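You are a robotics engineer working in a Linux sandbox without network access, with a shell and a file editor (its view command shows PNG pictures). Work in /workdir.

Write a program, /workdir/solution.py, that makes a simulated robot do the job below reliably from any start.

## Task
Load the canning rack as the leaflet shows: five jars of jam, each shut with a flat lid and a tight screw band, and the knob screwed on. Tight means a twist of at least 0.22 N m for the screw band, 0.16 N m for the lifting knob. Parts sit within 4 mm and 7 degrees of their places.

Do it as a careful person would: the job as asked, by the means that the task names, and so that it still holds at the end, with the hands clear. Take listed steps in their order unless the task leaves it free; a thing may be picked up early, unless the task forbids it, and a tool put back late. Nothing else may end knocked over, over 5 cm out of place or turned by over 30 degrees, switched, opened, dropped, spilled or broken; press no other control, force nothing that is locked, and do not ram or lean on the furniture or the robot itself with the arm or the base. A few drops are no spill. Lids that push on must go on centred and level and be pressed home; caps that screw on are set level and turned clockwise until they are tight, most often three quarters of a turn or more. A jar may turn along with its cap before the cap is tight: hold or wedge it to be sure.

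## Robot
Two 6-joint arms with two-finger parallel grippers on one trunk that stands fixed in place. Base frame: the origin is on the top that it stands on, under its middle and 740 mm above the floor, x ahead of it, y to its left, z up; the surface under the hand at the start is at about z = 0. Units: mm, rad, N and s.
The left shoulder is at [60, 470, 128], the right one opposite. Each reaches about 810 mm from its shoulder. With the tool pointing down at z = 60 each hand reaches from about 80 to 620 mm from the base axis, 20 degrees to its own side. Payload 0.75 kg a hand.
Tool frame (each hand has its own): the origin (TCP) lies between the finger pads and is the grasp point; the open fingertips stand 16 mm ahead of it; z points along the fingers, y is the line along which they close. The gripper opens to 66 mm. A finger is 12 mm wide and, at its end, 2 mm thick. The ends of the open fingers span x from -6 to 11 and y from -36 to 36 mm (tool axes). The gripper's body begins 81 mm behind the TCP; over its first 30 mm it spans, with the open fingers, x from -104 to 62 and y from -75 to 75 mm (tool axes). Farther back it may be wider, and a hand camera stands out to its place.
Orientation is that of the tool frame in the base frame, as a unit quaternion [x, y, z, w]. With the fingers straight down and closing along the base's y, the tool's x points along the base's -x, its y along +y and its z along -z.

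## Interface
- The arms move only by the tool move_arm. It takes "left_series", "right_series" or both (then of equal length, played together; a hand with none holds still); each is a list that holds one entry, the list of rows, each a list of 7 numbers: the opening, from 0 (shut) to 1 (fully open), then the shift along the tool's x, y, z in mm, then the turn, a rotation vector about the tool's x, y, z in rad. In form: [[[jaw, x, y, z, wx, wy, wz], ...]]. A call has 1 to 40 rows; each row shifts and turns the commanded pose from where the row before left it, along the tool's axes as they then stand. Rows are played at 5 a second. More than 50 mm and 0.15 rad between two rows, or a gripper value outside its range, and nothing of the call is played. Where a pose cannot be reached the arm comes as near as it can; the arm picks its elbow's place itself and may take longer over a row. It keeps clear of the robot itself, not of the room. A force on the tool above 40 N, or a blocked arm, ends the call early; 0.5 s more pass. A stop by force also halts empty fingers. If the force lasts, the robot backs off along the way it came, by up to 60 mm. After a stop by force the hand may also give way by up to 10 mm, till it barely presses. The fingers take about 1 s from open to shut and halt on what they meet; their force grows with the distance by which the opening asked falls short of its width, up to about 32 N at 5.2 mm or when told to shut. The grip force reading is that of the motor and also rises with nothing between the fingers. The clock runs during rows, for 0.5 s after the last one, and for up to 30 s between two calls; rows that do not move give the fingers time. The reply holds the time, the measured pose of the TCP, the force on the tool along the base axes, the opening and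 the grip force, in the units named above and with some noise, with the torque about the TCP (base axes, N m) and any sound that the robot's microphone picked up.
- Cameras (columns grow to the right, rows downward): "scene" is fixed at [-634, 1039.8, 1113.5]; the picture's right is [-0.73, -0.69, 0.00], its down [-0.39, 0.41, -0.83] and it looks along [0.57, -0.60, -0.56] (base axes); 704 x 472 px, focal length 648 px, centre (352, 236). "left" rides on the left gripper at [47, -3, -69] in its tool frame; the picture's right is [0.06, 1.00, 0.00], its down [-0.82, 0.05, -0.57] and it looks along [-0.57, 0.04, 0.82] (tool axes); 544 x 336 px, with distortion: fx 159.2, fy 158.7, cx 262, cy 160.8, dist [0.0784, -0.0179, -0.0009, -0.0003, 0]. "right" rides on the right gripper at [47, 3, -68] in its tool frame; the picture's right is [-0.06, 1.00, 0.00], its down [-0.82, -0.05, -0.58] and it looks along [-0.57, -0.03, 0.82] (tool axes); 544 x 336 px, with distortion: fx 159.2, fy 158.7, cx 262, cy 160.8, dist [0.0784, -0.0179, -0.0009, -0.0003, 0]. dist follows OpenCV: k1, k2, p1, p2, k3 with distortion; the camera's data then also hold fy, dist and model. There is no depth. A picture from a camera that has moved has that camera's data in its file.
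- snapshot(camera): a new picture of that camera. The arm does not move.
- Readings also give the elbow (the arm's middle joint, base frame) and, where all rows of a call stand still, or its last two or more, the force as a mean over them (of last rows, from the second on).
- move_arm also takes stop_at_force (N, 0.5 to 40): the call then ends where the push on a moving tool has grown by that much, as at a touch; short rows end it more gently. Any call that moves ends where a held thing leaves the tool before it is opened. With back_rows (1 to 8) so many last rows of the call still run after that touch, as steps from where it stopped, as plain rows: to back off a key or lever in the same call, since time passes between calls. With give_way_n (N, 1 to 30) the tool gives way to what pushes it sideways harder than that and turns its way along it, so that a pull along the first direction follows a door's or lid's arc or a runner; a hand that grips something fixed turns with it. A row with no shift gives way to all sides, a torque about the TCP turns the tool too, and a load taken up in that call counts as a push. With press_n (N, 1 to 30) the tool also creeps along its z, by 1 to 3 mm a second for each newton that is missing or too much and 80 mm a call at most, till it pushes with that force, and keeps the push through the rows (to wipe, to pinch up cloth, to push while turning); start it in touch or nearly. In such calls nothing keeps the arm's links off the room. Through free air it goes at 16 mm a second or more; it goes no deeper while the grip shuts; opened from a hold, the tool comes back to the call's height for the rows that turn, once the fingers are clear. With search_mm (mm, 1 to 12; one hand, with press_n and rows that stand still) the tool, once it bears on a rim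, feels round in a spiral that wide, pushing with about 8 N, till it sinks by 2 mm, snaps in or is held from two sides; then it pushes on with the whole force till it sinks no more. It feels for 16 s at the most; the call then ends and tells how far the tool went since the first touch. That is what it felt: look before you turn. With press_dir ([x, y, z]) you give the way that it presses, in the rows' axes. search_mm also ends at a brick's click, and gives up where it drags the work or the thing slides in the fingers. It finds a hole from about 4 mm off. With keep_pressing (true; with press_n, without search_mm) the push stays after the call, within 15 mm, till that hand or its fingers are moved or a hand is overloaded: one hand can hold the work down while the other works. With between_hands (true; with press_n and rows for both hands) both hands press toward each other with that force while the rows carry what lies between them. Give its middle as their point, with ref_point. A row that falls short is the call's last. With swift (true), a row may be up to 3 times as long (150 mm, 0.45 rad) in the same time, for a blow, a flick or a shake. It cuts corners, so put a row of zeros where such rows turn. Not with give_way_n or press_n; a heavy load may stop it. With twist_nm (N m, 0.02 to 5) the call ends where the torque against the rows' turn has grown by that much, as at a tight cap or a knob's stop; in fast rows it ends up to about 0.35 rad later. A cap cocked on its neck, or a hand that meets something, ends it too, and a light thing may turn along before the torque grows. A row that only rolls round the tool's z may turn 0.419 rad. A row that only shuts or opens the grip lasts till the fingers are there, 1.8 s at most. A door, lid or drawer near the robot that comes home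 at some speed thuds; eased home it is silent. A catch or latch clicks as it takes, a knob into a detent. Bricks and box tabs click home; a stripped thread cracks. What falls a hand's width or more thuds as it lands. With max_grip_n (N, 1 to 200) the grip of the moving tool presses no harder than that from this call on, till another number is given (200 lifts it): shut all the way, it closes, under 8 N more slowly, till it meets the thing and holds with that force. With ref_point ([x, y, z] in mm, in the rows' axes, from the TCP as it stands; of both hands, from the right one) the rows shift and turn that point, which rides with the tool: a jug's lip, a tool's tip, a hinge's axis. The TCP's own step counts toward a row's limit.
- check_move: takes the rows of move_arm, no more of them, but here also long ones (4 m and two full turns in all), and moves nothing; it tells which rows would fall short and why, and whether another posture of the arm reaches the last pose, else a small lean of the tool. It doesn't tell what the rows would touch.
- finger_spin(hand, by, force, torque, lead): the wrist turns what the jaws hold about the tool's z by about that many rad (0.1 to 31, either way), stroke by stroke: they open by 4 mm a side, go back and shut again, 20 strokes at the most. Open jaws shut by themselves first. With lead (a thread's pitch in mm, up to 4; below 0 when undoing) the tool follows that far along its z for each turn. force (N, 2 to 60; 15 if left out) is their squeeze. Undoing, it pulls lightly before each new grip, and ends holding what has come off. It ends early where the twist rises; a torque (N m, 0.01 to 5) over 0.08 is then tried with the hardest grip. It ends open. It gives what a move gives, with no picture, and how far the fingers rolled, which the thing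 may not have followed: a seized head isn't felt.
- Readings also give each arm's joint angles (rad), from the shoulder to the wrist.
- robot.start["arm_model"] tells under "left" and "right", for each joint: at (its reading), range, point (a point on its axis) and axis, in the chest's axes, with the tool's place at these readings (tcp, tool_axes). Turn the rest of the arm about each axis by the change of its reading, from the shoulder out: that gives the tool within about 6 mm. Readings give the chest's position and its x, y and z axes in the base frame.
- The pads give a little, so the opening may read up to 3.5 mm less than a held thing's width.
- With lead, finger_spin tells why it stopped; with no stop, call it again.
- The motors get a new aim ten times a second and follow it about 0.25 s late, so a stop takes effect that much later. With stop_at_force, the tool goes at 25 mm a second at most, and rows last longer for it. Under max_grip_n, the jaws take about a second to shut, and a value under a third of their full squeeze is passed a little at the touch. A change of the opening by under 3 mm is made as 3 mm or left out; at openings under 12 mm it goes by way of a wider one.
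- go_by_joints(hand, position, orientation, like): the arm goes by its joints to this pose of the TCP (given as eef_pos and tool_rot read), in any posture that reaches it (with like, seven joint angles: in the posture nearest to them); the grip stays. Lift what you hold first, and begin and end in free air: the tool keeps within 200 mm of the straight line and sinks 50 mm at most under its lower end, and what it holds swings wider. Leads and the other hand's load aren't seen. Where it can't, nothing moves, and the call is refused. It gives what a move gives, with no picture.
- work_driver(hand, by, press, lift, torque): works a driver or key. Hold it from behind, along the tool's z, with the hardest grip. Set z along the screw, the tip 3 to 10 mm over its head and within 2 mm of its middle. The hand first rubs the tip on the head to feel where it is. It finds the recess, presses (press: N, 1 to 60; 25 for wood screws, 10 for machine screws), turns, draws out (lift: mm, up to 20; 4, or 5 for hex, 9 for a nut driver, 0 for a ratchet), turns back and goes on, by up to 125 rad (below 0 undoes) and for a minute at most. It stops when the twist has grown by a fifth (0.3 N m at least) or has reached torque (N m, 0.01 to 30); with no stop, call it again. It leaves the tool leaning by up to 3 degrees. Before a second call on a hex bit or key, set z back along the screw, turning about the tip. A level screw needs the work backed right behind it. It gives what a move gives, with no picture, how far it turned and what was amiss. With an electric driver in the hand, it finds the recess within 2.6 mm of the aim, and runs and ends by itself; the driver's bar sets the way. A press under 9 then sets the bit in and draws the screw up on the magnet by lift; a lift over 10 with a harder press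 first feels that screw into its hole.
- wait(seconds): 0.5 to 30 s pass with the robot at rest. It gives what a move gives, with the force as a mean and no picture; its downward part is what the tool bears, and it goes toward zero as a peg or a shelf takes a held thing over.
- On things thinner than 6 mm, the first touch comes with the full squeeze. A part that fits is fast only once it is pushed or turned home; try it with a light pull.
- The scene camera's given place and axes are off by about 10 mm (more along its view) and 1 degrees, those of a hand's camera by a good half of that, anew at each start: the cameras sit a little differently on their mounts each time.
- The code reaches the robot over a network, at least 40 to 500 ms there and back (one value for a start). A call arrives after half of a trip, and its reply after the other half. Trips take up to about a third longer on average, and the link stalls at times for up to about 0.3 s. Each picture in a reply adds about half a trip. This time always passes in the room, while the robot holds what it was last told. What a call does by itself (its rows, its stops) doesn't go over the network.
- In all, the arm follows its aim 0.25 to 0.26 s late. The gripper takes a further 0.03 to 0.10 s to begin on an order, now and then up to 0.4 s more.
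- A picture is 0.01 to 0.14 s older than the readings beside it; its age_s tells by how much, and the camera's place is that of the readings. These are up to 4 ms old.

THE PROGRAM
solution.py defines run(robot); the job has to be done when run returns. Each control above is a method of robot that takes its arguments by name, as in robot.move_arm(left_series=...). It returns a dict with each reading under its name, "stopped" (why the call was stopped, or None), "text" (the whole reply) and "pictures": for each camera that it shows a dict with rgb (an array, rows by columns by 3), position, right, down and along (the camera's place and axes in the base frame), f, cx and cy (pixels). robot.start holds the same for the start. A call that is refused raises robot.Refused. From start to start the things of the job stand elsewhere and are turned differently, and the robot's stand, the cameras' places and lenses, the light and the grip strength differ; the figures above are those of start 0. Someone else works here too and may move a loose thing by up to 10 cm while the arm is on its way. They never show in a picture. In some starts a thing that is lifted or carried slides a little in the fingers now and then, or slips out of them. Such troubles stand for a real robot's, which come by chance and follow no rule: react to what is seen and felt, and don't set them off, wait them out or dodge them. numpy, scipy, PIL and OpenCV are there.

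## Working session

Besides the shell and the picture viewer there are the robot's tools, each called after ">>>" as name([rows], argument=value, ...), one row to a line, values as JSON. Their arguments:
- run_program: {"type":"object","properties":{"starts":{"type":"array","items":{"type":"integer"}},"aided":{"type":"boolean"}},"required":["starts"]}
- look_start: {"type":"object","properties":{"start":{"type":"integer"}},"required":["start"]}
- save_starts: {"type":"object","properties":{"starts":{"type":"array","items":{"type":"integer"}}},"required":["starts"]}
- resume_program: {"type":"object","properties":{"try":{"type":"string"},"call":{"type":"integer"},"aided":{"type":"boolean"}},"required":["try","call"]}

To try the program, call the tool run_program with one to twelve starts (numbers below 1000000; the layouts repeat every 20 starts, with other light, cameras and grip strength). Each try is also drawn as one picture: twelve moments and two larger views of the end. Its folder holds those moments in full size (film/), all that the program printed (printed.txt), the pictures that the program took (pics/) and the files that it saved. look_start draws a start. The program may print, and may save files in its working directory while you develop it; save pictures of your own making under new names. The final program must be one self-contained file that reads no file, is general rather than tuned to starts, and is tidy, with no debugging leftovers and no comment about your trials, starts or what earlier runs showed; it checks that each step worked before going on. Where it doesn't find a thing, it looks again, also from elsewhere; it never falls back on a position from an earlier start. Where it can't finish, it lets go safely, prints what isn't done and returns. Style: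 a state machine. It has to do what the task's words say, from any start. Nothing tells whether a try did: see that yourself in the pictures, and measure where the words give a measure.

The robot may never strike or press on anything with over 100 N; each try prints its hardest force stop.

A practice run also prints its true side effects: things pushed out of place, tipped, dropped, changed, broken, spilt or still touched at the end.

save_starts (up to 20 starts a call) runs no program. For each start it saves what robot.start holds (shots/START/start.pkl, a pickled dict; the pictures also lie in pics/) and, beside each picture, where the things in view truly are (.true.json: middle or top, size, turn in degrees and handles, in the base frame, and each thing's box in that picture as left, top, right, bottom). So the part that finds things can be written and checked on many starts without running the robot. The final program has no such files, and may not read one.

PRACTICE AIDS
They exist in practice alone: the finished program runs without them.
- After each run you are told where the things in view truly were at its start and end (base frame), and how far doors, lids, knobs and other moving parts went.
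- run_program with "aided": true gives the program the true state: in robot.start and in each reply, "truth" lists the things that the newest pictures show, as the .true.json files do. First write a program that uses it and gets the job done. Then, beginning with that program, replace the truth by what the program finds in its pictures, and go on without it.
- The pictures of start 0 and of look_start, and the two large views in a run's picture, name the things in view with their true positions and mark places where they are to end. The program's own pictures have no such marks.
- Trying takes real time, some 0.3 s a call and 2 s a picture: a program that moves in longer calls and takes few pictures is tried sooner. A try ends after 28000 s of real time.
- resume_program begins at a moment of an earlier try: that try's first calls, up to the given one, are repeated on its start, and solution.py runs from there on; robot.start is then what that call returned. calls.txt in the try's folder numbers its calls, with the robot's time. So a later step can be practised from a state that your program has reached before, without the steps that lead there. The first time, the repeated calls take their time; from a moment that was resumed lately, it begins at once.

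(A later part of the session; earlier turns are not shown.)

```bash
cd /workdir && cat dev/p3_view.py
```

```text
# ---------------------------------------------------------------- pictures

# A finger's outline in the tool frame, with y counted from the inner face: far edge, tip, near edge.
FINGER = np.array([[[-2.28, 0, 15.85], [-26.96, 6.89, -52.07]],
                   [[-2.28, 0, 15.85], [7.48, 0, 15.87]],
                   [[7.48, 1.78, 15.87], [17.83, 24.64, -35.95]]])
WOOD_HUES = np.array([0.23, -0.31])


def blur(image, sigma):
    return cv2.GaussianBlur(image, (0, 0), sigma)


def sample(image, uv):
    """The image's values at pixel places."""
    flat = np.asarray(uv, np.float32).reshape(-1, 2)
    padded = np.resize(flat, (-(-max(len(flat), 1) // 256), 256, 2))
    values = cv2.remap(image, padded, None, cv2.INTER_LINEAR, borderMode=cv2.BORDER_REPLICATE)
    return values.reshape(-1, *image.shape[2:])[:len(flat)].reshape(uv.shape[:-1] + image.shape[2:])


def fit(residual, x, spread, scale=0.5, rounds=4):
    """Robust Gauss-Newton for residuals in pixels; x is drawn toward 0 with the given spread."""
    x, spread = np.array(x, float), np.asarray(spread, float)
    for _ in range(rounds):
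        r = residual(x)
        slopes = np.stack([(residual(x + e * 1e-3) - r) * 1e3 for e in np.diag(spread)], 1)
        weighted = slopes.T / (scale ** 2 + r ** 2)
        x -= spread * np.linalg.solve(weighted @ slopes + np.eye(len(x)), weighted @ r + x / spread)
    return x


def steepest(profiles, steps, reach):
    """Where each profile (sampled every half pixel) rises most within reach, and by how much."""
    rise = profiles[:, 4:] - profiles[:, :-4]
    places = steps[2:-2]
    best = np.where(np.abs(places) <= reach, rise * (1 - 0.3 * (places / reach) ** 2), -np.inf).argmax(1)
    near = np.clip(best[:, None] + np.arange(-3, 4), 0, len(places) - 1)
    weights = np.maximum(np.take_along_axis(rise, near, 1), 0) ** 3 + 1e-12
    return (weights * places[near]).sum(1) / weights.sum(1), rise[np.arange(len(rise)), best]


def across(uv, normals, reach):
    """Pixel places along each normal, and their distances."""
    steps = np.arange(-np.ceil(reach) - 2.5, np.ceil(reach) + 2.6, 0.5)
    return uv[:, None] + steps[:, None] * normals[:, None], steps


def camera_pose(picture):
    axes = np.array([picture["right"], picture["down"], picture["along"]]).T
    return frame(rot(rotvec(axes)), picture["position"])


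class View:
    """A picture of a hand's camera, with the tool's pose and the camera's place on the tool."""

    def __init__(self, picture, tool, mount, width, cast=(0.0, 0.0)):
        self.rgb = blur(picture["rgb"].astype(np.float32), 0.5)
        self.grey = self.rgb.mean(2)
        self.size = np.array(self.grey.shape[::-1])
        self.focal = np.array([picture["f"], picture.get("fy", picture["f"])])
        self.centre = np.array([picture["cx"], picture["cy"]]) - 0.5
        self.dist = picture.get("dist", np.zeros(5))
        self.tool, self.mount, self.width, self.cast = tool, mount, width, cast
        self.free = self.beside_fingers()

    @property
    def pose(self):
        return self.tool @ self.mount

    @property
    def eye(self):
        return self.pose[:3, 3]

    @cached_property
    def hues(self):
        """How much redder and how much bluer than green each pixel is, less the camera's cast."""
        red, green, blue = np.log(blur(self.rgb, 0.7) + 3).transpose(2, 0, 1)
        return red - green - self.cast[0], blue - green - self.cast[1]

    def wood_cast(self):
        """The camera's cast, from the hues of the wooden top."""
        wood = np.dstack(self.hues)[self.colours["wood"] * self.free > 0.9]
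        return self.cast + np.median(wood, 0) - WOOD_HUES if len(wood) > 2000 else self.cast

    @cached_property
    def colours(self):
        """For each colour of the job, 1 at the pixels that have it."""
        red, blue = self.hues
        wood = (red > 0.0) & (red < 0.6) & (blue < -0.14) & (red + blue > -0.25)
        teal = (red < -0.13) & (red + blue < -0.1) & (blue > -0.16)
        light = self.grey / np.percentile(self.grey[self.free > 0], 40)
        jam = (red > 0.3) & (red + blue > 0.27)
        masks = {"jam": jam, "glossy jam": jam | ((light > 1.2) & (red > 0.15) & (red + blue > 0.09)),
                 "steel": (red + blue > -0.07) & (red < 0.22) & (blue > -0.14) & (self.grey > 50),
                 "gold": (blue < -0.16) & (red + blue < -0.16),
                 "black": (light < 0.58) & (red + blue > -0.1) & (red < 0.3),
                 "wood": wood, "table": wood | teal}
        return {name: blur(mask.astype(np.float32), 0.7) for name, mask in masks.items()}

    def pixels(self, local):
        """Pixel places of points in the camera's frame."""
        k1, k2, p1, p2 = self.dist[:4]
        depth = np.maximum(local[..., 2], 1.0)
        x, y = local[..., 0] / depth, local[..., 1] / depth
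        r2 = np.minimum(x * x + y * y, 3.6)
        gain = 1 + r2 * (k1 + r2 * k2)
        return np.stack([x * gain + 2 * p1 * x * y + p2 * (r2 + 2 * x * x),
                         y * gain + p1 * (r2 + 2 * y * y) + 2 * p2 * x * y], -1) * self.focal + self.centre

    def project(self, points, pose=None):
        """Pixel places of points in the base frame, or in the frame of the given pose."""
        return self.pixels(apply(inv(self.pose) if pose is None else inv(self.pose) @ pose, points))

    def rays(self, uv):
        local = np.concatenate([(uv - self.centre) / self.focal, np.ones(uv.shape[:-1] + (1,))], -1)
        for _ in range(8):
            local[..., :2] += 0.9 * (uv - self.pixels(local)) / self.focal
        return unit(local @ self.pose[:3, :3].T)

    def on_plane(self, uv, height, pose=np.eye(4)):
        """Where the pixels' rays meet the plane at this height, in the frame of the pose."""
        eye, rays = apply(inv(pose), self.eye), self.rays(uv) @ pose[:3, :3]
        return eye + rays * ((height - eye[2]) / np.minimum(rays[..., 2:], -1e-3))

    def beside_fingers(self):
        """1 for the pixels that show neither the fingers nor the picture's border."""
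        free = np.zeros(self.grey.shape, np.uint8)
        free[3:-3, 3:-3] = 1
        shares = np.linspace(0, 1.15, 12)[:, None]
        far, _, near = FINGER[:, :1] + shares * (FINGER[:, 1:] - FINGER[:, :1])
        for side in (1, -1):
            outline = (np.vstack([far[::-1], FINGER[1, 1:], near]) + [0, self.width / 2, 0]) * [1, side, 1]
            uv = self.project(outline, self.tool)
            edge = self.centre[0] + side * 900
            uv = np.vstack([uv, [[edge, uv[-1, 1] - 25], [edge, 900], [uv[0, 0], 900]]])
            cv2.fillPoly(free, [uv.round().astype(np.int32)], 0)
        return cv2.erode(free, np.ones((5, 5), np.uint8)).astype(np.float32)

    def hide(self, pose, radius, height):
        """Leaves out the pixels that a round thing with its top at this pose covers."""
        circle = radius * np.array([level(a) for a in np.linspace(0, 2 * np.pi, 24)])
        uv = self.project(np.vstack([circle, circle - height * UP]), pose)
        self.free = cv2.fillConvexPoly(self.free.copy(), cv2.convexHull(uv.round().astype(np.int32)), 0.0)

    def shows(self, uv):
        return sample(self.free, uv) > 0.9

    def plan(self, image, low, high, height, cell, pose=None):
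        """The image as seen from above on a level plane: values, visibility and the cells' places."""
        x, y = np.meshgrid(np.arange(low[0], high[0], cell), np.arange(low[1], high[1], cell), indexing="ij")
        points = np.stack([x, y, np.full(x.shape, float(height))], -1)
        uv = self.project(points, pose)
        return sample(image, uv), self.shows(uv), points


def find_mount(views, nominal):
    """The camera's true place on the tool, from the outlines of the fingers; None if they don't fit."""
    shares = [np.linspace(0.08, 0.92, 24), np.linspace(0.25, 0.75, 4), np.linspace(0.08, 0.85, 24)]
    line = np.vstack([a + t[:, None] * (b - a) for (a, b), t in zip(FINGER, shares)])
    ahead = np.vstack([np.tile(unit(b - a), (len(t), 1)) for (a, b), t in zip(FINGER, shares)])
    outward = np.r_[np.full(24, -1.0), np.ones(28)]
    spread = np.array([6, 6, 10, 0.01, 0.01, 0.01])

    def mount(x):
        return nominal @ frame(rot(x[3:]), x[:3])

    def outline(view, x):
        points = np.stack([line, line + ahead]) + [0, view.width / 2, 0]
        uv, beyond = view.pixels(apply(inv(mount(x)), np.concatenate([points, points * [1, -1, 1]], 1)))
        return uv, unit(beyond - uv)[:, ::-1] * [1, -1] * np.r_[outward, -outward][:, None]

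    def contrast(x, gap):
        total = 0.0
        for view, soft in zip(views, softened):
            uv, normals = outline(view, x)
            total += np.clip(sample(soft, uv + gap * normals) - sample(soft, uv - gap * normals), -0.3, 0.6).mean()
        return total

    def misfit(x):
        return np.concatenate([((outline(view, x)[0] - uv) * normals).sum(1)[ok] for view, uv, normals, ok in edges])

    softened = [np.log(blur(view.grey, 1.5) + 5) for view in views]
    draws, x = np.random.default_rng(0), np.zeros(6)
    for count, width, gap in ((500, 0.85, 8), (300, 0.3, 5), (200, 0.1, 3)):
        x = max([x, *(x + draws.normal(size=(count, 6)) * spread * width)], key=lambda v: contrast(v, gap))
    for reach in (8, 5, 3, 2.5):
        edges = []
        for view in views:
            uv, normals = outline(view, x)
            places, steps = across(uv, normals, reach)
            profiles = sample(view.grey, places)
            rough = steepest(np.log(profiles + 10), steps, reach)[0]
            uv = uv + rough[:, None] * normals
            places, steps = across(uv, normals, 1.5)
            offsets, rise = steepest(sample(view.grey, places), steps, 1.5)
            inside = ((uv > 3) & (uv < view.size - 4)).all(1)
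            edges.append((view, uv + offsets[:, None] * normals, normals, inside & (rise > 8)))
        x = fit(misfit, x, spread, 0.4)
    return mount(x) if (np.abs(misfit(x)) < 0.6).sum() > 50 * len(views) else None


# ---------------------------------------------------------------- the rack

PLATE_RADIUS, PLATE_TOP, HOLE_PITCH = 101.0, 6.0, 12.0
HOLES = np.array([HOLE_PITCH * (k + 4 / 3) * level(2 * np.pi * i / count) + PLATE_TOP * UP
                  for k, count in enumerate((8, 14, 20, 27, 33, 39, 46)) for i in range(count)])
HOLE_TREE = cKDTree(HOLES)
LOOKALIKE = 0.955  # a turn of the plate after which its outer holes lie nearly as before


def dark_spots(view, low, high, pose=None):
    """Pixel places of the hole-sized dark spots at the height of the rack's plate."""
    shade, seen, points = view.plan(np.log(view.grey + 5), low, high, PLATE_TOP, 0.75, pose)
    spots = blur(shade, 4.0) - blur(shade, 1.7)
    i, j = np.nonzero(((spots == ndimage.maximum_filter(spots, 9)) & (spots > 0.09) & seen)[2:-2, 2:-2])
    i, j = i + 2, j + 2
    top, before, after = spots[i, j], np.stack([spots[i - 1, j], spots[i, j - 1]]), np.stack([spots[i + 1, j], spots[i, j + 1]])
    places = points[i, j]
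    places[:, :2] += (0.375 * (after - before) / (2 * top - after - before + 1e-9)).T
    return view.project(places, pose)


def match_holes(view, uv, rack, spread, gates=(3.5, 2.0, 1.2)):
    """Fits the rack's pose to the dark spots; gives it and the number of holes that match."""
    x = np.zeros(6)
    for gate in gates:
        gaps, which = HOLE_TREE.query(view.on_plane(uv, PLATE_TOP, nudged(rack, x)))
        near = gaps < gate
        if near.sum() < 8:
            return rack, 0
        x = fit(lambda v: (view.project(HOLES[which[near]], nudged(rack, v)) - uv[near]).ravel(), x, spread, gate / 4, 3)
    rack = nudged(rack, x)
    return rack, int((HOLE_TREE.query(view.on_plane(uv, PLATE_TOP, rack))[0] < 0.9).sum())


def search_rack(view, low, high):
    """The rack's pose from the pattern of its holes, looked for in a stretch of the top; or None."""
    uv = dark_spots(view, np.subtract(low, PLATE_RADIUS), np.add(high, PLATE_RADIUS))
    red, green, blue = sample(blur(view.rgb, 3), uv).T
    uv = uv[(red < 1.35 * blue) & (green < 1.25 * red)]
    if len(uv) < 40:
        return None
    spots = view.on_plane(uv, PLATE_TOP)[:, :2]
    tree = cKDTree(spots)
    regular = (np.abs(tree.query(spots, 5)[0][:, 1:] - 13) < 4.5).sum(1) >= 3
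    if regular.sum() < 25:
        return None
    middle = spots[regular][np.argmax(cKDTree(spots[regular]).query_ball_point(spots[regular], 70, return_length=True))]
    for _ in range(4):
        middle = spots[regular & (np.linalg.norm(spots - middle, axis=1) < 110)].mean(0)
    near = np.linalg.norm(spots - middle, axis=1) < 135
    uv, spots = uv[near], spots[near]
    centres = middle + np.stack(np.meshgrid(*[np.arange(-50, 50.1, 1.25)] * 2), -1).reshape(-1, 2)
    rounds = np.linalg.norm(spots - centres[:, None], axis=2) / HOLE_PITCH
    scales = np.arange(0.92, 1.081, 0.02)
    scores = np.array([(np.cos(2 * np.pi * (rounds * s - 4 / 3)) * (rounds * s < 7.9)).sum(1) for s in scales])
    scores[scores < ndimage.maximum_filter(scores.reshape(-1, 81, 81), 3).reshape(scores.shape)] = 0
    spread = np.array([15, 15, 15, 0.06, 0.06, 0.06])
    best, most = None, 39
    for s, c in zip(*np.unravel_index(np.argsort(-scores, axis=None)[:4], scores.shape)):
        start = frame(origin=view.eye + scales[s] * (np.r_[centres[c], 0] - view.eye))

        def off_circle(x):
            radii = np.hypot(*view.on_plane(uv, PLATE_TOP, nudged(start, x))[:, :2].T) / HOLE_PITCH - 4 / 3
            return HOLE_PITCH * (radii - np.clip(np.round(radii), 0, 6))

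        rack = nudged(start, fit(off_circle, np.zeros(6), spread, 1.0, 6))
        places = view.on_plane(uv, PLATE_TOP, rack)
        turns = [rot(UP * a) for a in np.radians(np.arange(0, 360, 0.75))]
        turn = max(turns, key=lambda t: np.exp(-HOLE_TREE.query(places @ t)[0] ** 2 / 4).sum())
        rack, count = match_holes(view, uv, rack @ frame(turn), spread)
        if count > most:
            best, most = rack, count
        if count > 0.7 * len(uv):
            break
    if best is None:
        return None
    return max((track_rack(view, best @ frame(rot(UP * LOOKALIKE * k))) for k in (0, 1, -1, 2, -2)), key=lambda f: f[1])[0]


def track_rack(view, rack, spread=(6, 6, 6, 0.03, 0.03, 0.03)):
    """The rack's pose near a known one, and the number of holes that bear it out."""
    uv = dark_spots(view, (-102, -102), (102, 102), rack)
    return match_holes(view, uv, rack, spread)


def likely_racks(view, near, reach=115.0, cell=1.5):
    """Level poses of the rack round a place for which most dark spots fall on holes, even where jars hide many."""
    uv = dark_spots(view, near - reach - PLATE_RADIUS, near + reach + PLATE_RADIUS)
    spots = view.on_plane(uv, PLATE_TOP)[:, :2] - (near - reach)
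    size, peaks = int(2 * reach / cell), []
    for turn in np.radians(np.arange(360)):
        cells = np.floor((spots[:, None] - (HOLES @ rot(UP * turn).T)[:, :2]) / cell).astype(int).reshape(-1, 2)
        cells = cells[((cells >= 0) & (cells < size)).all(1)]
        votes = blur(np.bincount(cells @ [size, 1], minlength=size * size).reshape(size, size).astype(np.float32), 0.8)
        peaks.append((votes.max(), turn, np.unravel_index(votes.argmax(), votes.shape)))
    return [frame(rot(UP * turn), [*(near - reach + cell * np.add(place, 0.5)), 0]) for _, turn, place in sorted(peaks)[-8:]]
```

```bash
cd /workdir && sed -n 1,420p dev/p6_job.py
```

```text
# ---------------------------------------------------------------- the job

SLOT_RADIUS, RING_TOP, POST_TOP, POST_WIDTH = 70.0, 31.0, 100.0, 11.0
THREAD_LEAD, BAND_TRAVEL = 4.0, 5.0
KNOB_LEAD, KNOB_THREAD = 1.25, 12 * np.pi  # its sinking in one turn, and the turn that takes it down the post
BAND_TWIST, KNOB_TWIST = 0.52, 0.3  # N m as read, well over what the job asks, since the readings hold friction
TIP = np.array([2.6, 0.0, 16.0])
CLEAR = 145.0
EASY_REACH = 562.0  # from shoulder to wrist; in a straighter arm the joints' friction reads as a large force
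MOST_TRIES = 10
EMPTY, JARRED, LIDDED, STARTED, SEATED, TIGHT = range(6)

# Its arm; how far below its top the fingertips go; the grip in N; how far its top rests above the rim
# (or the post's tip) that takes it. Counted from that rest: the height for a last look, the height from
# which it goes straight down, and how far past its rest the hand aims.
Handling = namedtuple("Handling", "side depth grip rest hover entry beyond")
HANDLING = {JAR: Handling("right", 30.0, 200, 0.0, 50.0, 25.0, 2.0), LID: Handling("left", 4.5, 12, 2.5, 30.0, 9.0, -2.2),
            BAND: Handling("left", 11.0, 200, 9.5, 32.0, 9.0, 1.5), KNOB: Handling("right", 15.0, 200, 23.5, 50.0, 3.0, 2.0)}
STRETCH = {"left": ((70, 20), (640, 580)), "right": ((40, -540), (640, -60))}
OUTLOOKS = {"left": [(230, 150, 0), (370, 170, 0), (370, 330, 0), (230, 330, 0), (380, 450, 0), (240, 240, -1.5), (300, 400, 1.4)],
            "right": [(180, -250, 0), (340, -280, 0), (420, -330, 0), (260, -400, 0), (330, -180, 0), (200, -280, 1.8), (340, -380, -1.2)]}
PARK = {"left": (290, 370, 215), "right": (290, -370, 215)}
WORK_SPOT, FRONT_RING = np.array([208.0, -36.0]), -0.41
MEETING, MEETING_ROLLS = np.array([340.0, 20.0, 200.0]), {"left": np.pi / 2, "right": np.pi}  # with these the fingers cross
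NUDGES = [(0, 0), (0, 0), (1.5, 0), (-1.5, 0), (0, 1.5), (0, -1.5)]


def holding_jar(jar, way):
    """The tool's pose that pinches a jar's body, coming in low from the side that way points to."""
    return reaching(hand_axes(way + np.pi, np.pi / 2 - 0.42), [2.6, 0, 11], [*jar[:2, 3], 44])


def turning_band(jar, way):
    """The tool's pose that pinches a jar's band, leaning away from the hand that holds the jar."""
    return reaching(hand_axes(way + 0.08, 0.47), [2.6, 0, 13], [*jar[:2, 3], 69])


class Slot:
    """A wire ring of the rack, or its post: how far it is loaded and screwed, and where each arm has seen its rim."""

    def __init__(self, place):
        self.place, self.stage, self.rims = place, EMPTY, {}
        self.shifts, self.turned, self.borne = 0, 0.0, 0.0


class Job:
    """The state machine: each state is a method that returns the next one."""

    def __init__(self, robot):
        self.hands = {side: Hand(robot, side) for side in ("left", "right")}
        self.left, self.right = self.hands.values()
        self.slots = [Slot(SLOT_RADIUS * level(np.pi / 2 + i * 2 * np.pi / 5) + JAR.top * UP) for i in range(5)]
        self.post = Slot(POST_TOP * UP)
        self.loose = {kind: [] for kind in HANDLING}
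        self.taken = {kind: [] for kind in HANDLING}
        self.fallen, self.mishaps = [], []
        self.rack = self.kind = self.slot = self.thing = self.fall = None
        self.hand, self.resume = self.right, self.fit_cameras
        self.tries = Counter()

    @property
    def troubles(self):
        return Trouble, self.left.robot.Refused, ValueError

    # ---- where things are

    @property
    def seat(self):
        """The pose that the thing of the present step is to have."""
        return raised(self.rim(self.slot, self.hand), HANDLING[self.kind].rest)

    def other(self, hand):
        return self.left if hand is self.right else self.right

    def rim(self, slot, hand):
        """The pose of the rim of the slot's jar, or of the post's tip, as this hand knows it."""
        return slot.rims.get(hand.side, slot.rims.get("right", frame(origin=apply(self.rack, slot.place))))

    def note(self, kind, view, *guesses):
        """Updates the list of loose things of a kind from a view of the hand's side of the table and round the guesses."""
        corners = np.array([*STRETCH[self.hand.side], *(g[:2, 3] + by for g in guesses for by in (-70, 70))])
        margin = np.array([0, 60 * bool(self.mishaps)])  # what was dropped may have rolled
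        low, high = corners.min(0) - margin, corners.max(0) + margin
        found, inner = find_things(kind, view, low, high, *guesses), PLATE_RADIUS
        if kind in UPTURNED and self.mishaps:
            inner -= 20  # it may lie on the edge of the rack's plate
            seals = find_things(SEAL, view, low, high, *guesses) if kind is LID else []
            found = seals + [f for f in found if all(apart(f[0], seal) > 20 for seal, _ in seals)]
        found = [f for f in found if apart(f[0], self.rack) > inner]
        for pose, quality in found:
            quality -= np.linalg.norm(view.eye - pose[:3, 3]) / 1500
            near = [t for t in self.loose[kind] if apart(t[0], pose) < 0.8 * kind.width]
            if all(quality > q for _, q in near):
                self.forget(kind, pose)
                self.loose[kind].append((pose, quality))
        if kind is JAR and self.mishaps:
            fallen = find_fallen_jars(self.without_jars(view), low - [60, 0], high + [60, 0])
            self.fallen = fallen + [old for old in self.fallen if all(np.linalg.norm(old - new) > 45 for new in fallen)]
        return [pose for pose, _ in found]

    def without_jars(self, view):
        """The view without the jars that are known to stand on the table or in the rack."""
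        view = copy(view)
        for top in [pose for pose, _ in self.loose[JAR]] + [self.rim(s, self.right) for s in self.slots if s.stage > EMPTY]:
            view.hide(top, JAR.width / 2 + 1, JAR.height)
        return view

    def glimpses(self):
        """The places near the rack where the knob may be, but hasn't been seen from close by."""
        return [pose for pose, quality in self.loose[KNOB] if quality < 1 and apart(pose, self.rack) < 280]

    def forget(self, kind, pose):
        self.loose[kind] = [t for t in self.loose[kind] if apart(t[0], pose) >= 0.8 * kind.width]

    def see_rack(self, view):
        """The rack's pose in a view, or None. It takes more holes to bear out a move than a rack at rest."""
        best, most = None, 0.0
        for guess in [self.rack, *likely_racks(view, self.rack[:2, 3])]:
            rack, count = track_rack(view, guess, (4, 4, 1.5, 0.006, 0.006, 0.03))
            move, spots = self.rack_move(rack), len(dark_spots(view, (-65, -65), (65, 65), rack))
            score = count * np.interp(move, (5, 30), (1, 0.8))
            if score > most and count >= (max(10, 0.35 * spots) if move < 6 else max(25, 0.45 * spots)):
                best, most = rack, score
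        print('    rack', round(most), None if best is None else difference(best, self.rack))  #dbg
        return best

    def rack_move(self, rack):
        """How far the rack's rings have gone if it has this pose."""
        return max(np.linalg.norm(apply(rack, s.place) - apply(self.rack, s.place)) for s in self.slots)

    def follow_rack(self, view, exact):
        """Takes over where a view shows the rack: exactly, or only if it was moved. Tells whether it shows."""
        rack = self.see_rack(view)
        if rack is None:
            return False
        rack = frame(rot(UP * heading_of(rack[:3, 0])), rack[:3, 3] * [1, 1, 0])
        moved = self.rack_move(rack) > 6
        if moved:
            print('    RACK MOVED', difference(rack, self.rack))  #dbg
            for slot in self.slots:
                slot.rims = {side: rack @ inv(self.rack) @ rim for side, rim in slot.rims.items()}
        if moved or exact:
            self.rack = rack
        return True

    def jar_shows(self, hand, view):
        """Tells whether a view shows one of the rack's jars where it is known to be."""
        for slot in self.slots:
            if slot.stage > EMPTY:
                kind = (JAR, LID, BAND)[min(slot.stage, STARTED) - 1]
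                top = raised(self.rim(slot, hand), HANDLING[kind].rest - BAND_TRAVEL * (slot.stage > STARTED))
                seen, quality = fit_thing(kind, [view], top, [1.5, 1.5, 1, 0.01, 0.01])
                if quality > 0.6 and apart(seen, top) < 3.5:
                    return True
        return False

    # ---- how the hands get there

    def obstacles(self):
        """What stands on the table: (x, y, radius, top) each."""
        things = [(self.rim(self.post, self.right), 6, 0) if self.post.stage == EMPTY else (self.rim(self.post, self.right), 16, 22)]
        things += [(self.rim(s, self.right), 33, RING_TOP - JAR.top) for s in self.slots]
        things += [(self.rim(s, self.right), 29, 9.5 if s.stage == STARTED else 4.5) for s in self.slots if s.stage > EMPTY]
        things += [(p, kind.width / 2, 2) for kind, loose in self.loose.items() for p, _ in loose]
        things += [(frame(origin=middle), 42, 38) for middle in self.fallen]
        things += [(p, 16, -3) for p in self.taken[LID]]  # the stands of the lids
        return np.array([(*p[:2, 3], radius, p[2, 3] + more) for p, radius, more in things])

    def carry(self, hand, pose, hover):
        """Carries what the hand holds to this far above a pose. It clears any jar unless the places of all are known."""
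        sure, floor = [t for t in self.loose[JAR] if t[1] > 0.5], JAR.top
        if len(sure) + len(self.fallen) + sum(s.stage > EMPTY for s in self.slots) + (hand.kind is JAR) >= len(self.slots):
            self.loose[JAR], floor = sure, BAND.top
        hand.carry(hand.above(pose, pose[2, 3] + hover), self.obstacles(), floor)

    def clearance(self, pose, width, own):
        """How far the gripper at this pose keeps from all but the thing at own."""
        posts = [(0, 0, 52, 70), (0, 0, 40, 900), (*self.rack[:2, 3], PLATE_RADIUS + 3, PLATE_TOP - 3)]
        posts += [(*hand.shoulder[:2], 100, 195) for hand in self.hands.values()]
        posts += [post for post in self.obstacles() if np.linalg.norm(post[:2] - own[:2, 3]) > 25]
        points, posts = apply(pose, gripper_points(width)), np.array(posts)
        gaps = np.maximum(np.linalg.norm(points[:, None, :2] - posts[:, :2], axis=2) - posts[:, 2], points[:, 2:] - posts[:, 3])
        behind = max(own[0, 3] + 45, 405) + 0.4 * points[:, 2] - points[:, 0]  # the leaflet leans behind the things
        body = points[(points - pose[:3, 3]) @ pose[:3, 2] < -50]
        return min(gaps.min(), behind.min(), body[:, 2].min() - MAT_TOP)

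    def mishaps_at(self, pose):
        return sum(apart(pose, p) < 15 and np.linalg.norm(difference(pose, p)[3:]) < 0.25 for p in self.mishaps)

    def best_heading(self, hand, pose_at, own, least=60.0):
        """The heading near the arm's own bearing at which the tool's pose is best reached and clear, or None; and its cost."""
        bearing, best = hand.bearing(own[:3, 3]), None
        lift = max(25.0, HANDLING[self.kind].depth + 8) * (own[:3, 2] if own[2, 2] > 0.85 else UP)
        for turn in sorted(np.arange(-3.0, 3.01, 0.2), key=abs):
            if 3 * abs(turn) >= least:
                break
            pose = pose_at(bearing + turn)
            cost = 3 * abs(turn) + 0.5 * max(0.0, np.linalg.norm(hand.wrist(raised(pose, 25))) - EASY_REACH)
            cost += 10 * self.mishaps_at(pose)
            lifted = hand.posture(shifted(pose, lift)) if cost < least else None
            if lifted is not None and hand.posture(pose) is not None:
                gap = self.clearance(pose, FULL_OPENING, own)
                cost += 2 * max(0.0, 12 - gap) + 0.4 * max(0.0, hand.elbow_out(lifted) + 15 - ELBOW_ROOM)
                if gap > 0 and cost < least:
                    best, least = bearing + turn, cost
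        return best, least

    def best_lean(self, hand, kind, *tops):
        """The lean with which the hand best takes or sets a thing at all these poses, and its heading at the first."""
        best, least = None, 100.0
        for lean in (0.0,) if kind is KNOB else sorted(np.arange(-0.56, 0.57, 0.08).round(2), key=abs):
            cost, headings = 15 * abs(lean), []
            for top in tops:
                heading, more = self.best_heading(hand, lambda a: self.grasp(kind, top, a, lean), top, least - cost)
                cost, headings = cost + more, headings + [heading]
            if None not in headings:
                best, least = (lean, headings[0]), cost
        if best is None:
            raise Trouble(f"the {hand.side} arm can't reach the {kind.name} at {np.round(tops[0][:3, 3])}")
        return best

    def free_sweep(self, hand, own, longest):
        """The first heading and the angle of the longest clockwise stroke that the upright hand can make there."""
        headings = hand.bearing(own[:3, 3]) + np.arange(2.8, -2.81, -0.2)
        poses = [frame(hand_axes(a), own[:3, 3]) for a in headings]
        free = [hand.posture(pose) is not None and self.clearance(pose, FULL_OPENING, own) > 5 for pose in poses]
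        strokes = [(i, n) for n in range(round(longest / 0.2), 4, -1) for i in sorted(range(len(free) - n), key=lambda i: abs(i + n / 2 - 14))
                   if all(free[i:i + n + 1])]
        if not strokes:
            raise Trouble(f"the {hand.side} hand has no room to turn at {np.round(own[:2, 3])}")
        return headings[strokes[0][0]], 0.2 * strokes[0][1]

    def best_hands(self, jar):
        """The hand that holds a jar and the side that it comes from, with the most room for both hands."""
        outward, options = heading_of(jar[:3, 3] - self.rack[:3, 3]), []
        for holder, sign in ((self.left, 1), (self.right, -1)):
            for way in sign * np.arange(0.4, 2.7, 0.1):
                if abs(wrap(way - outward)) > 1.0:
                    continue
                hold, turn, turner = holding_jar(jar, way), turning_band(jar, way), self.other(holder)
                back = shifted(hold, 25 * level(way))
                postures = [holder.posture(pose, -1) for pose in (hold, back, raised(back, 110))]
                if any(q is None or q[4] > -0.2 for q in postures) or any(turner.posture(raised(turn, up)) is None for up in (0, 65)):
                    continue
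                gaps = [self.clearance(pose, FULL_OPENING, jar) for pose in (hold, back, turn)]
                options.append((np.minimum(gaps, 18).min() + 0.05 * np.minimum(gaps, 25).sum() - 3 * abs(abs(way) - 1.5), holder.side, way))
        if not options or max(options)[0] < -1:
            raise Trouble("the hands have no room at a jar")
        print('    hands', max(options))  #dbg
        return self.hands[max(options)[1]], max(options)[2]

    @staticmethod
    def grasp(kind, thing, heading, lean):
        """The tool's pose that takes the thing."""
        axes = swing(UP, thing[:3, 2]) @ hand_axes(heading, lean)
        return reaching(axes, TIP * [0.3, 1, 1] if kind is KNOB else TIP, thing[:3, 3] - HANDLING[kind].depth * thing[:3, 2])

    @staticmethod
    def setting(hand, seat, heading):
        """The tool's pose that puts what it holds at the seat."""
        axes = hand_axes(heading)
        return reaching(swing(axes @ hand.held[:3, 2], seat[:3, 2]) @ axes, hand.held[:3, 3], seat[:3, 3])

    def park(self, hand):
        pose = frame(hand_axes(0), PARK[hand.side])
        if hand.q[4] < 0:
            hand.swing_to(hand.posture(pose))
        elif apart(hand.pose, pose) > 20:
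            hand.fly(pose, CLEAR)

    def withdraw(self, hand):
        """Opens the hand and takes it out, back along its fingers and then up."""
        if hand.pose[2, 3] < CLEAR - 12:
            hand.let_go()
            if hand.q[4] < 0:
                back = shifted(hand.pose, -25 * unit(hand.pose[:3, 2] * [1, 1, 0]))
                hand.move(back, raised(back, 155 - back[2, 3]))
            else:
                hand.move(hand.eased(shifted(hand.pose, -22 * hand.pose[:3, 2])), hand.above(hand.pose, CLEAR), step=[12, 30])

    def views_of(self, hand, top, lean, heading):
        """Views of a place in the rack: from where the hand is if that is above it, and then from several sides."""
        if apart(hand.pose, top) < 25 and hand.pose[2, 3] < top[2, 3] + 85:
            yield hand.look()
        for turn, height in ((0, 45), (0.5, 60), (-0.5, 60)):
            pose = hand.within_reach(frame(hand_axes(heading + turn, lean), top[:3, 3] + height * UP))
            if pose is not None and self.clearance(pose, FULL_OPENING, top) > 3:
                hand.fly(pose, CLEAR)
                yield hand.look()

    def look_at(self, hand, kind, top, lean, heading, spread):
        """Measures a thing in the rack from above; None if it doesn't show."""
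        for view in self.views_of(hand, top, lean, heading):
            seen, quality = fit_thing(kind, [view], top, spread)
            print('    look', kind.name, seen[:3, 3].round(1), difference(seen, top)[:5], '%.2f %.2f' % (quality, face_share(kind, view, seen)))  #dbg
            if is_there(kind, view, seen, quality):
                return seen
            self.follow_rack(view, False)
        return None

    def set_down(self, hand, seat, heading, entry, beyond):
        """Lowers what the hand holds toward the seat; gives how far it is off."""
        foot = apply(hand.held, -hand.kind.height * UP)
        left = hand.lower(self.setting(hand, seat, heading), foot, entry, beyond)
        if not hand.holds():
            raise Trouble(f"the {hand.kind.name} slipped out of the fingers")
        return left

    @staticmethod
    def thread_takes(hand, sweep):
        """Turns the knob onto the post and tries it with a light pull; if it comes off, the hand turns back."""
        was = hand.pose  #dbg
        start = hand.q[5]
        turned = hand.play(hand.bear(4) + hand.roll(sweep))
        low = hand.pose[2, 3]
        hand.play(hand.bear(-6) + hand.still(2))
        print('    thread', low - was[2, 3], hand.pose[:3, 3] - was[:3, 3], hand.twist, hand.width)  #dbg
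        if not hand.holds():
            raise Trouble("the knob slipped out of the fingers")
        if hand.pose[2, 3] - low < 2.5 and (turned or abs(hand.q[5] - start) > sweep / 2):
            return True
        hand.play(hand.roll(hand.roll_sign * (start - hand.q[5])))
        return False

    # ---- states: getting ready

    def fit_cameras(self):
        """Finds where each camera sits on its hand, and its colour cast."""
        for hand in (self.right, self.left):
            views = [hand.look()]
            for width in (40, 20, 55, 30):
                hand.set_jaw(width)
                views.append(hand.look())
                mount = find_mount(views[-3:], hand.nominal) if len(views) >= 3 else None
                if mount is not None:
                    break
            hand.set_jaw(FULL_OPENING)
            if mount is None:
                raise Trouble(f"the {hand.side} camera doesn't show its fingers")
            hand.mount, hand.cast = mount, views[0].wood_cast()
        self.resume = self.fit_arms
        return self.resume

    def fit_arms(self):
        """Finds the errors of the joint readings, by looking at the rack from several sides with each hand."""
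        sightings = []
        for hand in (self.left, self.right):
            self.park(self.other(hand))
            place, count = None, 0
            if sightings:
                place = (self.left.forward(sightings[-1][1])[0] @ sightings[-1][2])[:3, 3]
            for turn, back, height, lean in ((0, 130, 230, 0.15), (0.7, 70, 170, 0.3), (-0.7, 70, 170, 0.3), (0, 30, 200, 0.4),
                                             (0, 150, 150, 0), (0.4, 110, 240, 0.2), (-0.4, 110, 240, 0.2), (0, 190, 260, 0.3)):
                aim = np.array([330.0, -40, 0]) if place is None else place
                heading = hand.bearing(aim) + turn
                pose = hand.within_reach(frame(hand_axes(heading, lean), aim * [1, 1, 0] - back * level(heading) + height * UP))
                if pose is None or np.hypot(*pose[:2, 3]) < 190 or count >= 5:
                    continue
                hand.fly(pose, CLEAR)
                view = hand.look()
                rack = search_rack(view, (120, -220), (540, 140))
                if rack is not None and track_rack(view, rack)[1] >= 70:
                    sightings.append((hand, hand.q.copy(), inv(view.tool) @ rack))
                    place, count = rack[:3, 3], count + 1
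            if count < 3:
                raise Trouble(f"the {hand.side} hand doesn't see the rack")
        self.rack, agreeing = find_offsets([self.left, self.right], sightings)
        print("    offsets", np.degrees([self.left.offsets, self.right.offsets]).ravel(), len(sightings), self.rack[:3, 3])  #dbg
        if len(agreeing) < len(sightings) - 1 or min(map(agreeing.count, self.hands.values())) < 3:
            self.left.offsets, self.right.offsets = np.zeros((2, 6))
            raise Trouble("the sightings of the rack don't agree")
        self.resume = self.fetch_rack
        return self.resume

    def rack_spot(self, views):
        """The bare place on the table that lies nearest to where both arms work best."""
        bare = False
        for view in views:
            wood, seen, points = view.plan(view.colours["wood"], (40, -260), (540, 180), 0.0, 2.0)
            bare = bare | (seen & (wood > 0.5))
        bare |= np.linalg.norm(points[..., :2] - self.rack[:2, 3], axis=2) < PLATE_RADIUS + 6
        bare = ndimage.binary_closing(np.pad(bare, 2, "edge"), iterations=2)[2:-2, 2:-2]
        room = 2.0 * ndimage.distance_transform_edt(np.pad(bare, 1))[1:-1, 1:-1]
        off = np.linalg.norm((points[..., :2] - WORK_SPOT) * [1.5, 1], axis=2)
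        cost = off + 1.5 * np.maximum(114 - room, 0) + 30 * np.maximum(PLATE_RADIUS + 4 - room, 0)
        best = np.unravel_index(np.argmin(cost), cost.shape)
        print("    spot", points[best], room[best])  #dbg
        if room[best] < PLATE_RADIUS or off[best] > 70:
            raise Trouble("there is no bare place for the rack")
        return points[best]

    def fetch_rack(self):
        """Carries the empty rack by its post to where both arms reach all of it."""
        hand, views = self.right, []
        for x, y, heading in ((200, -40, 1.3), (200, -160, 0.9), (190, -100, 0)):
            hand.fly(frame(hand_axes(heading), (x, y, 250)), CLEAR)
            views.append(hand.look())
            self.note(JAR, views[-1])
        self.follow_rack(views[-1], True)
        spot = self.rack_spot(views)
        heading = hand.bearing(self.rack[:3, 3])

        def hold(lean):
            return reaching(hand_axes(heading, lean), TIP, apply(self.rack, 62 * UP))

        lean = next((v for v in (0, 0.1, 0.2, 0.3, 0.4) if np.linalg.norm(hand.wrist(raised(hold(v), 40))) < EASY_REACH), 0.5)
        hand.jaw = 45 / FULL_OPENING
        hand.fly(hand.above(shifted(hold(lean), -25 * level(heading)), CLEAR), CLEAR)
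        before = self.rack
        if not self.follow_rack(hand.look(), True) or apart(self.rack, before) > 15:
            raise Trouble("the rack isn't where it was")
        hand.move(raised(hold(lean), 25), hold(lean), step=20)
        hand.settle_at(hold(lean), within=1.2)
        hand.grip(POST_WIDTH)
        taken = hand.pose
        turn = min((wrap(FRONT_RING - heading_of(self.rack[:3, :3] @ s.place)) for s in self.slots), key=abs)
        goal = nudged(self.rack, np.r_[spot - self.rack[:3, 3], 0, 0, turn])
        put = goal @ inv(self.rack) @ taken
        hand.settle_at(raised(taken, 22), within=4)
```

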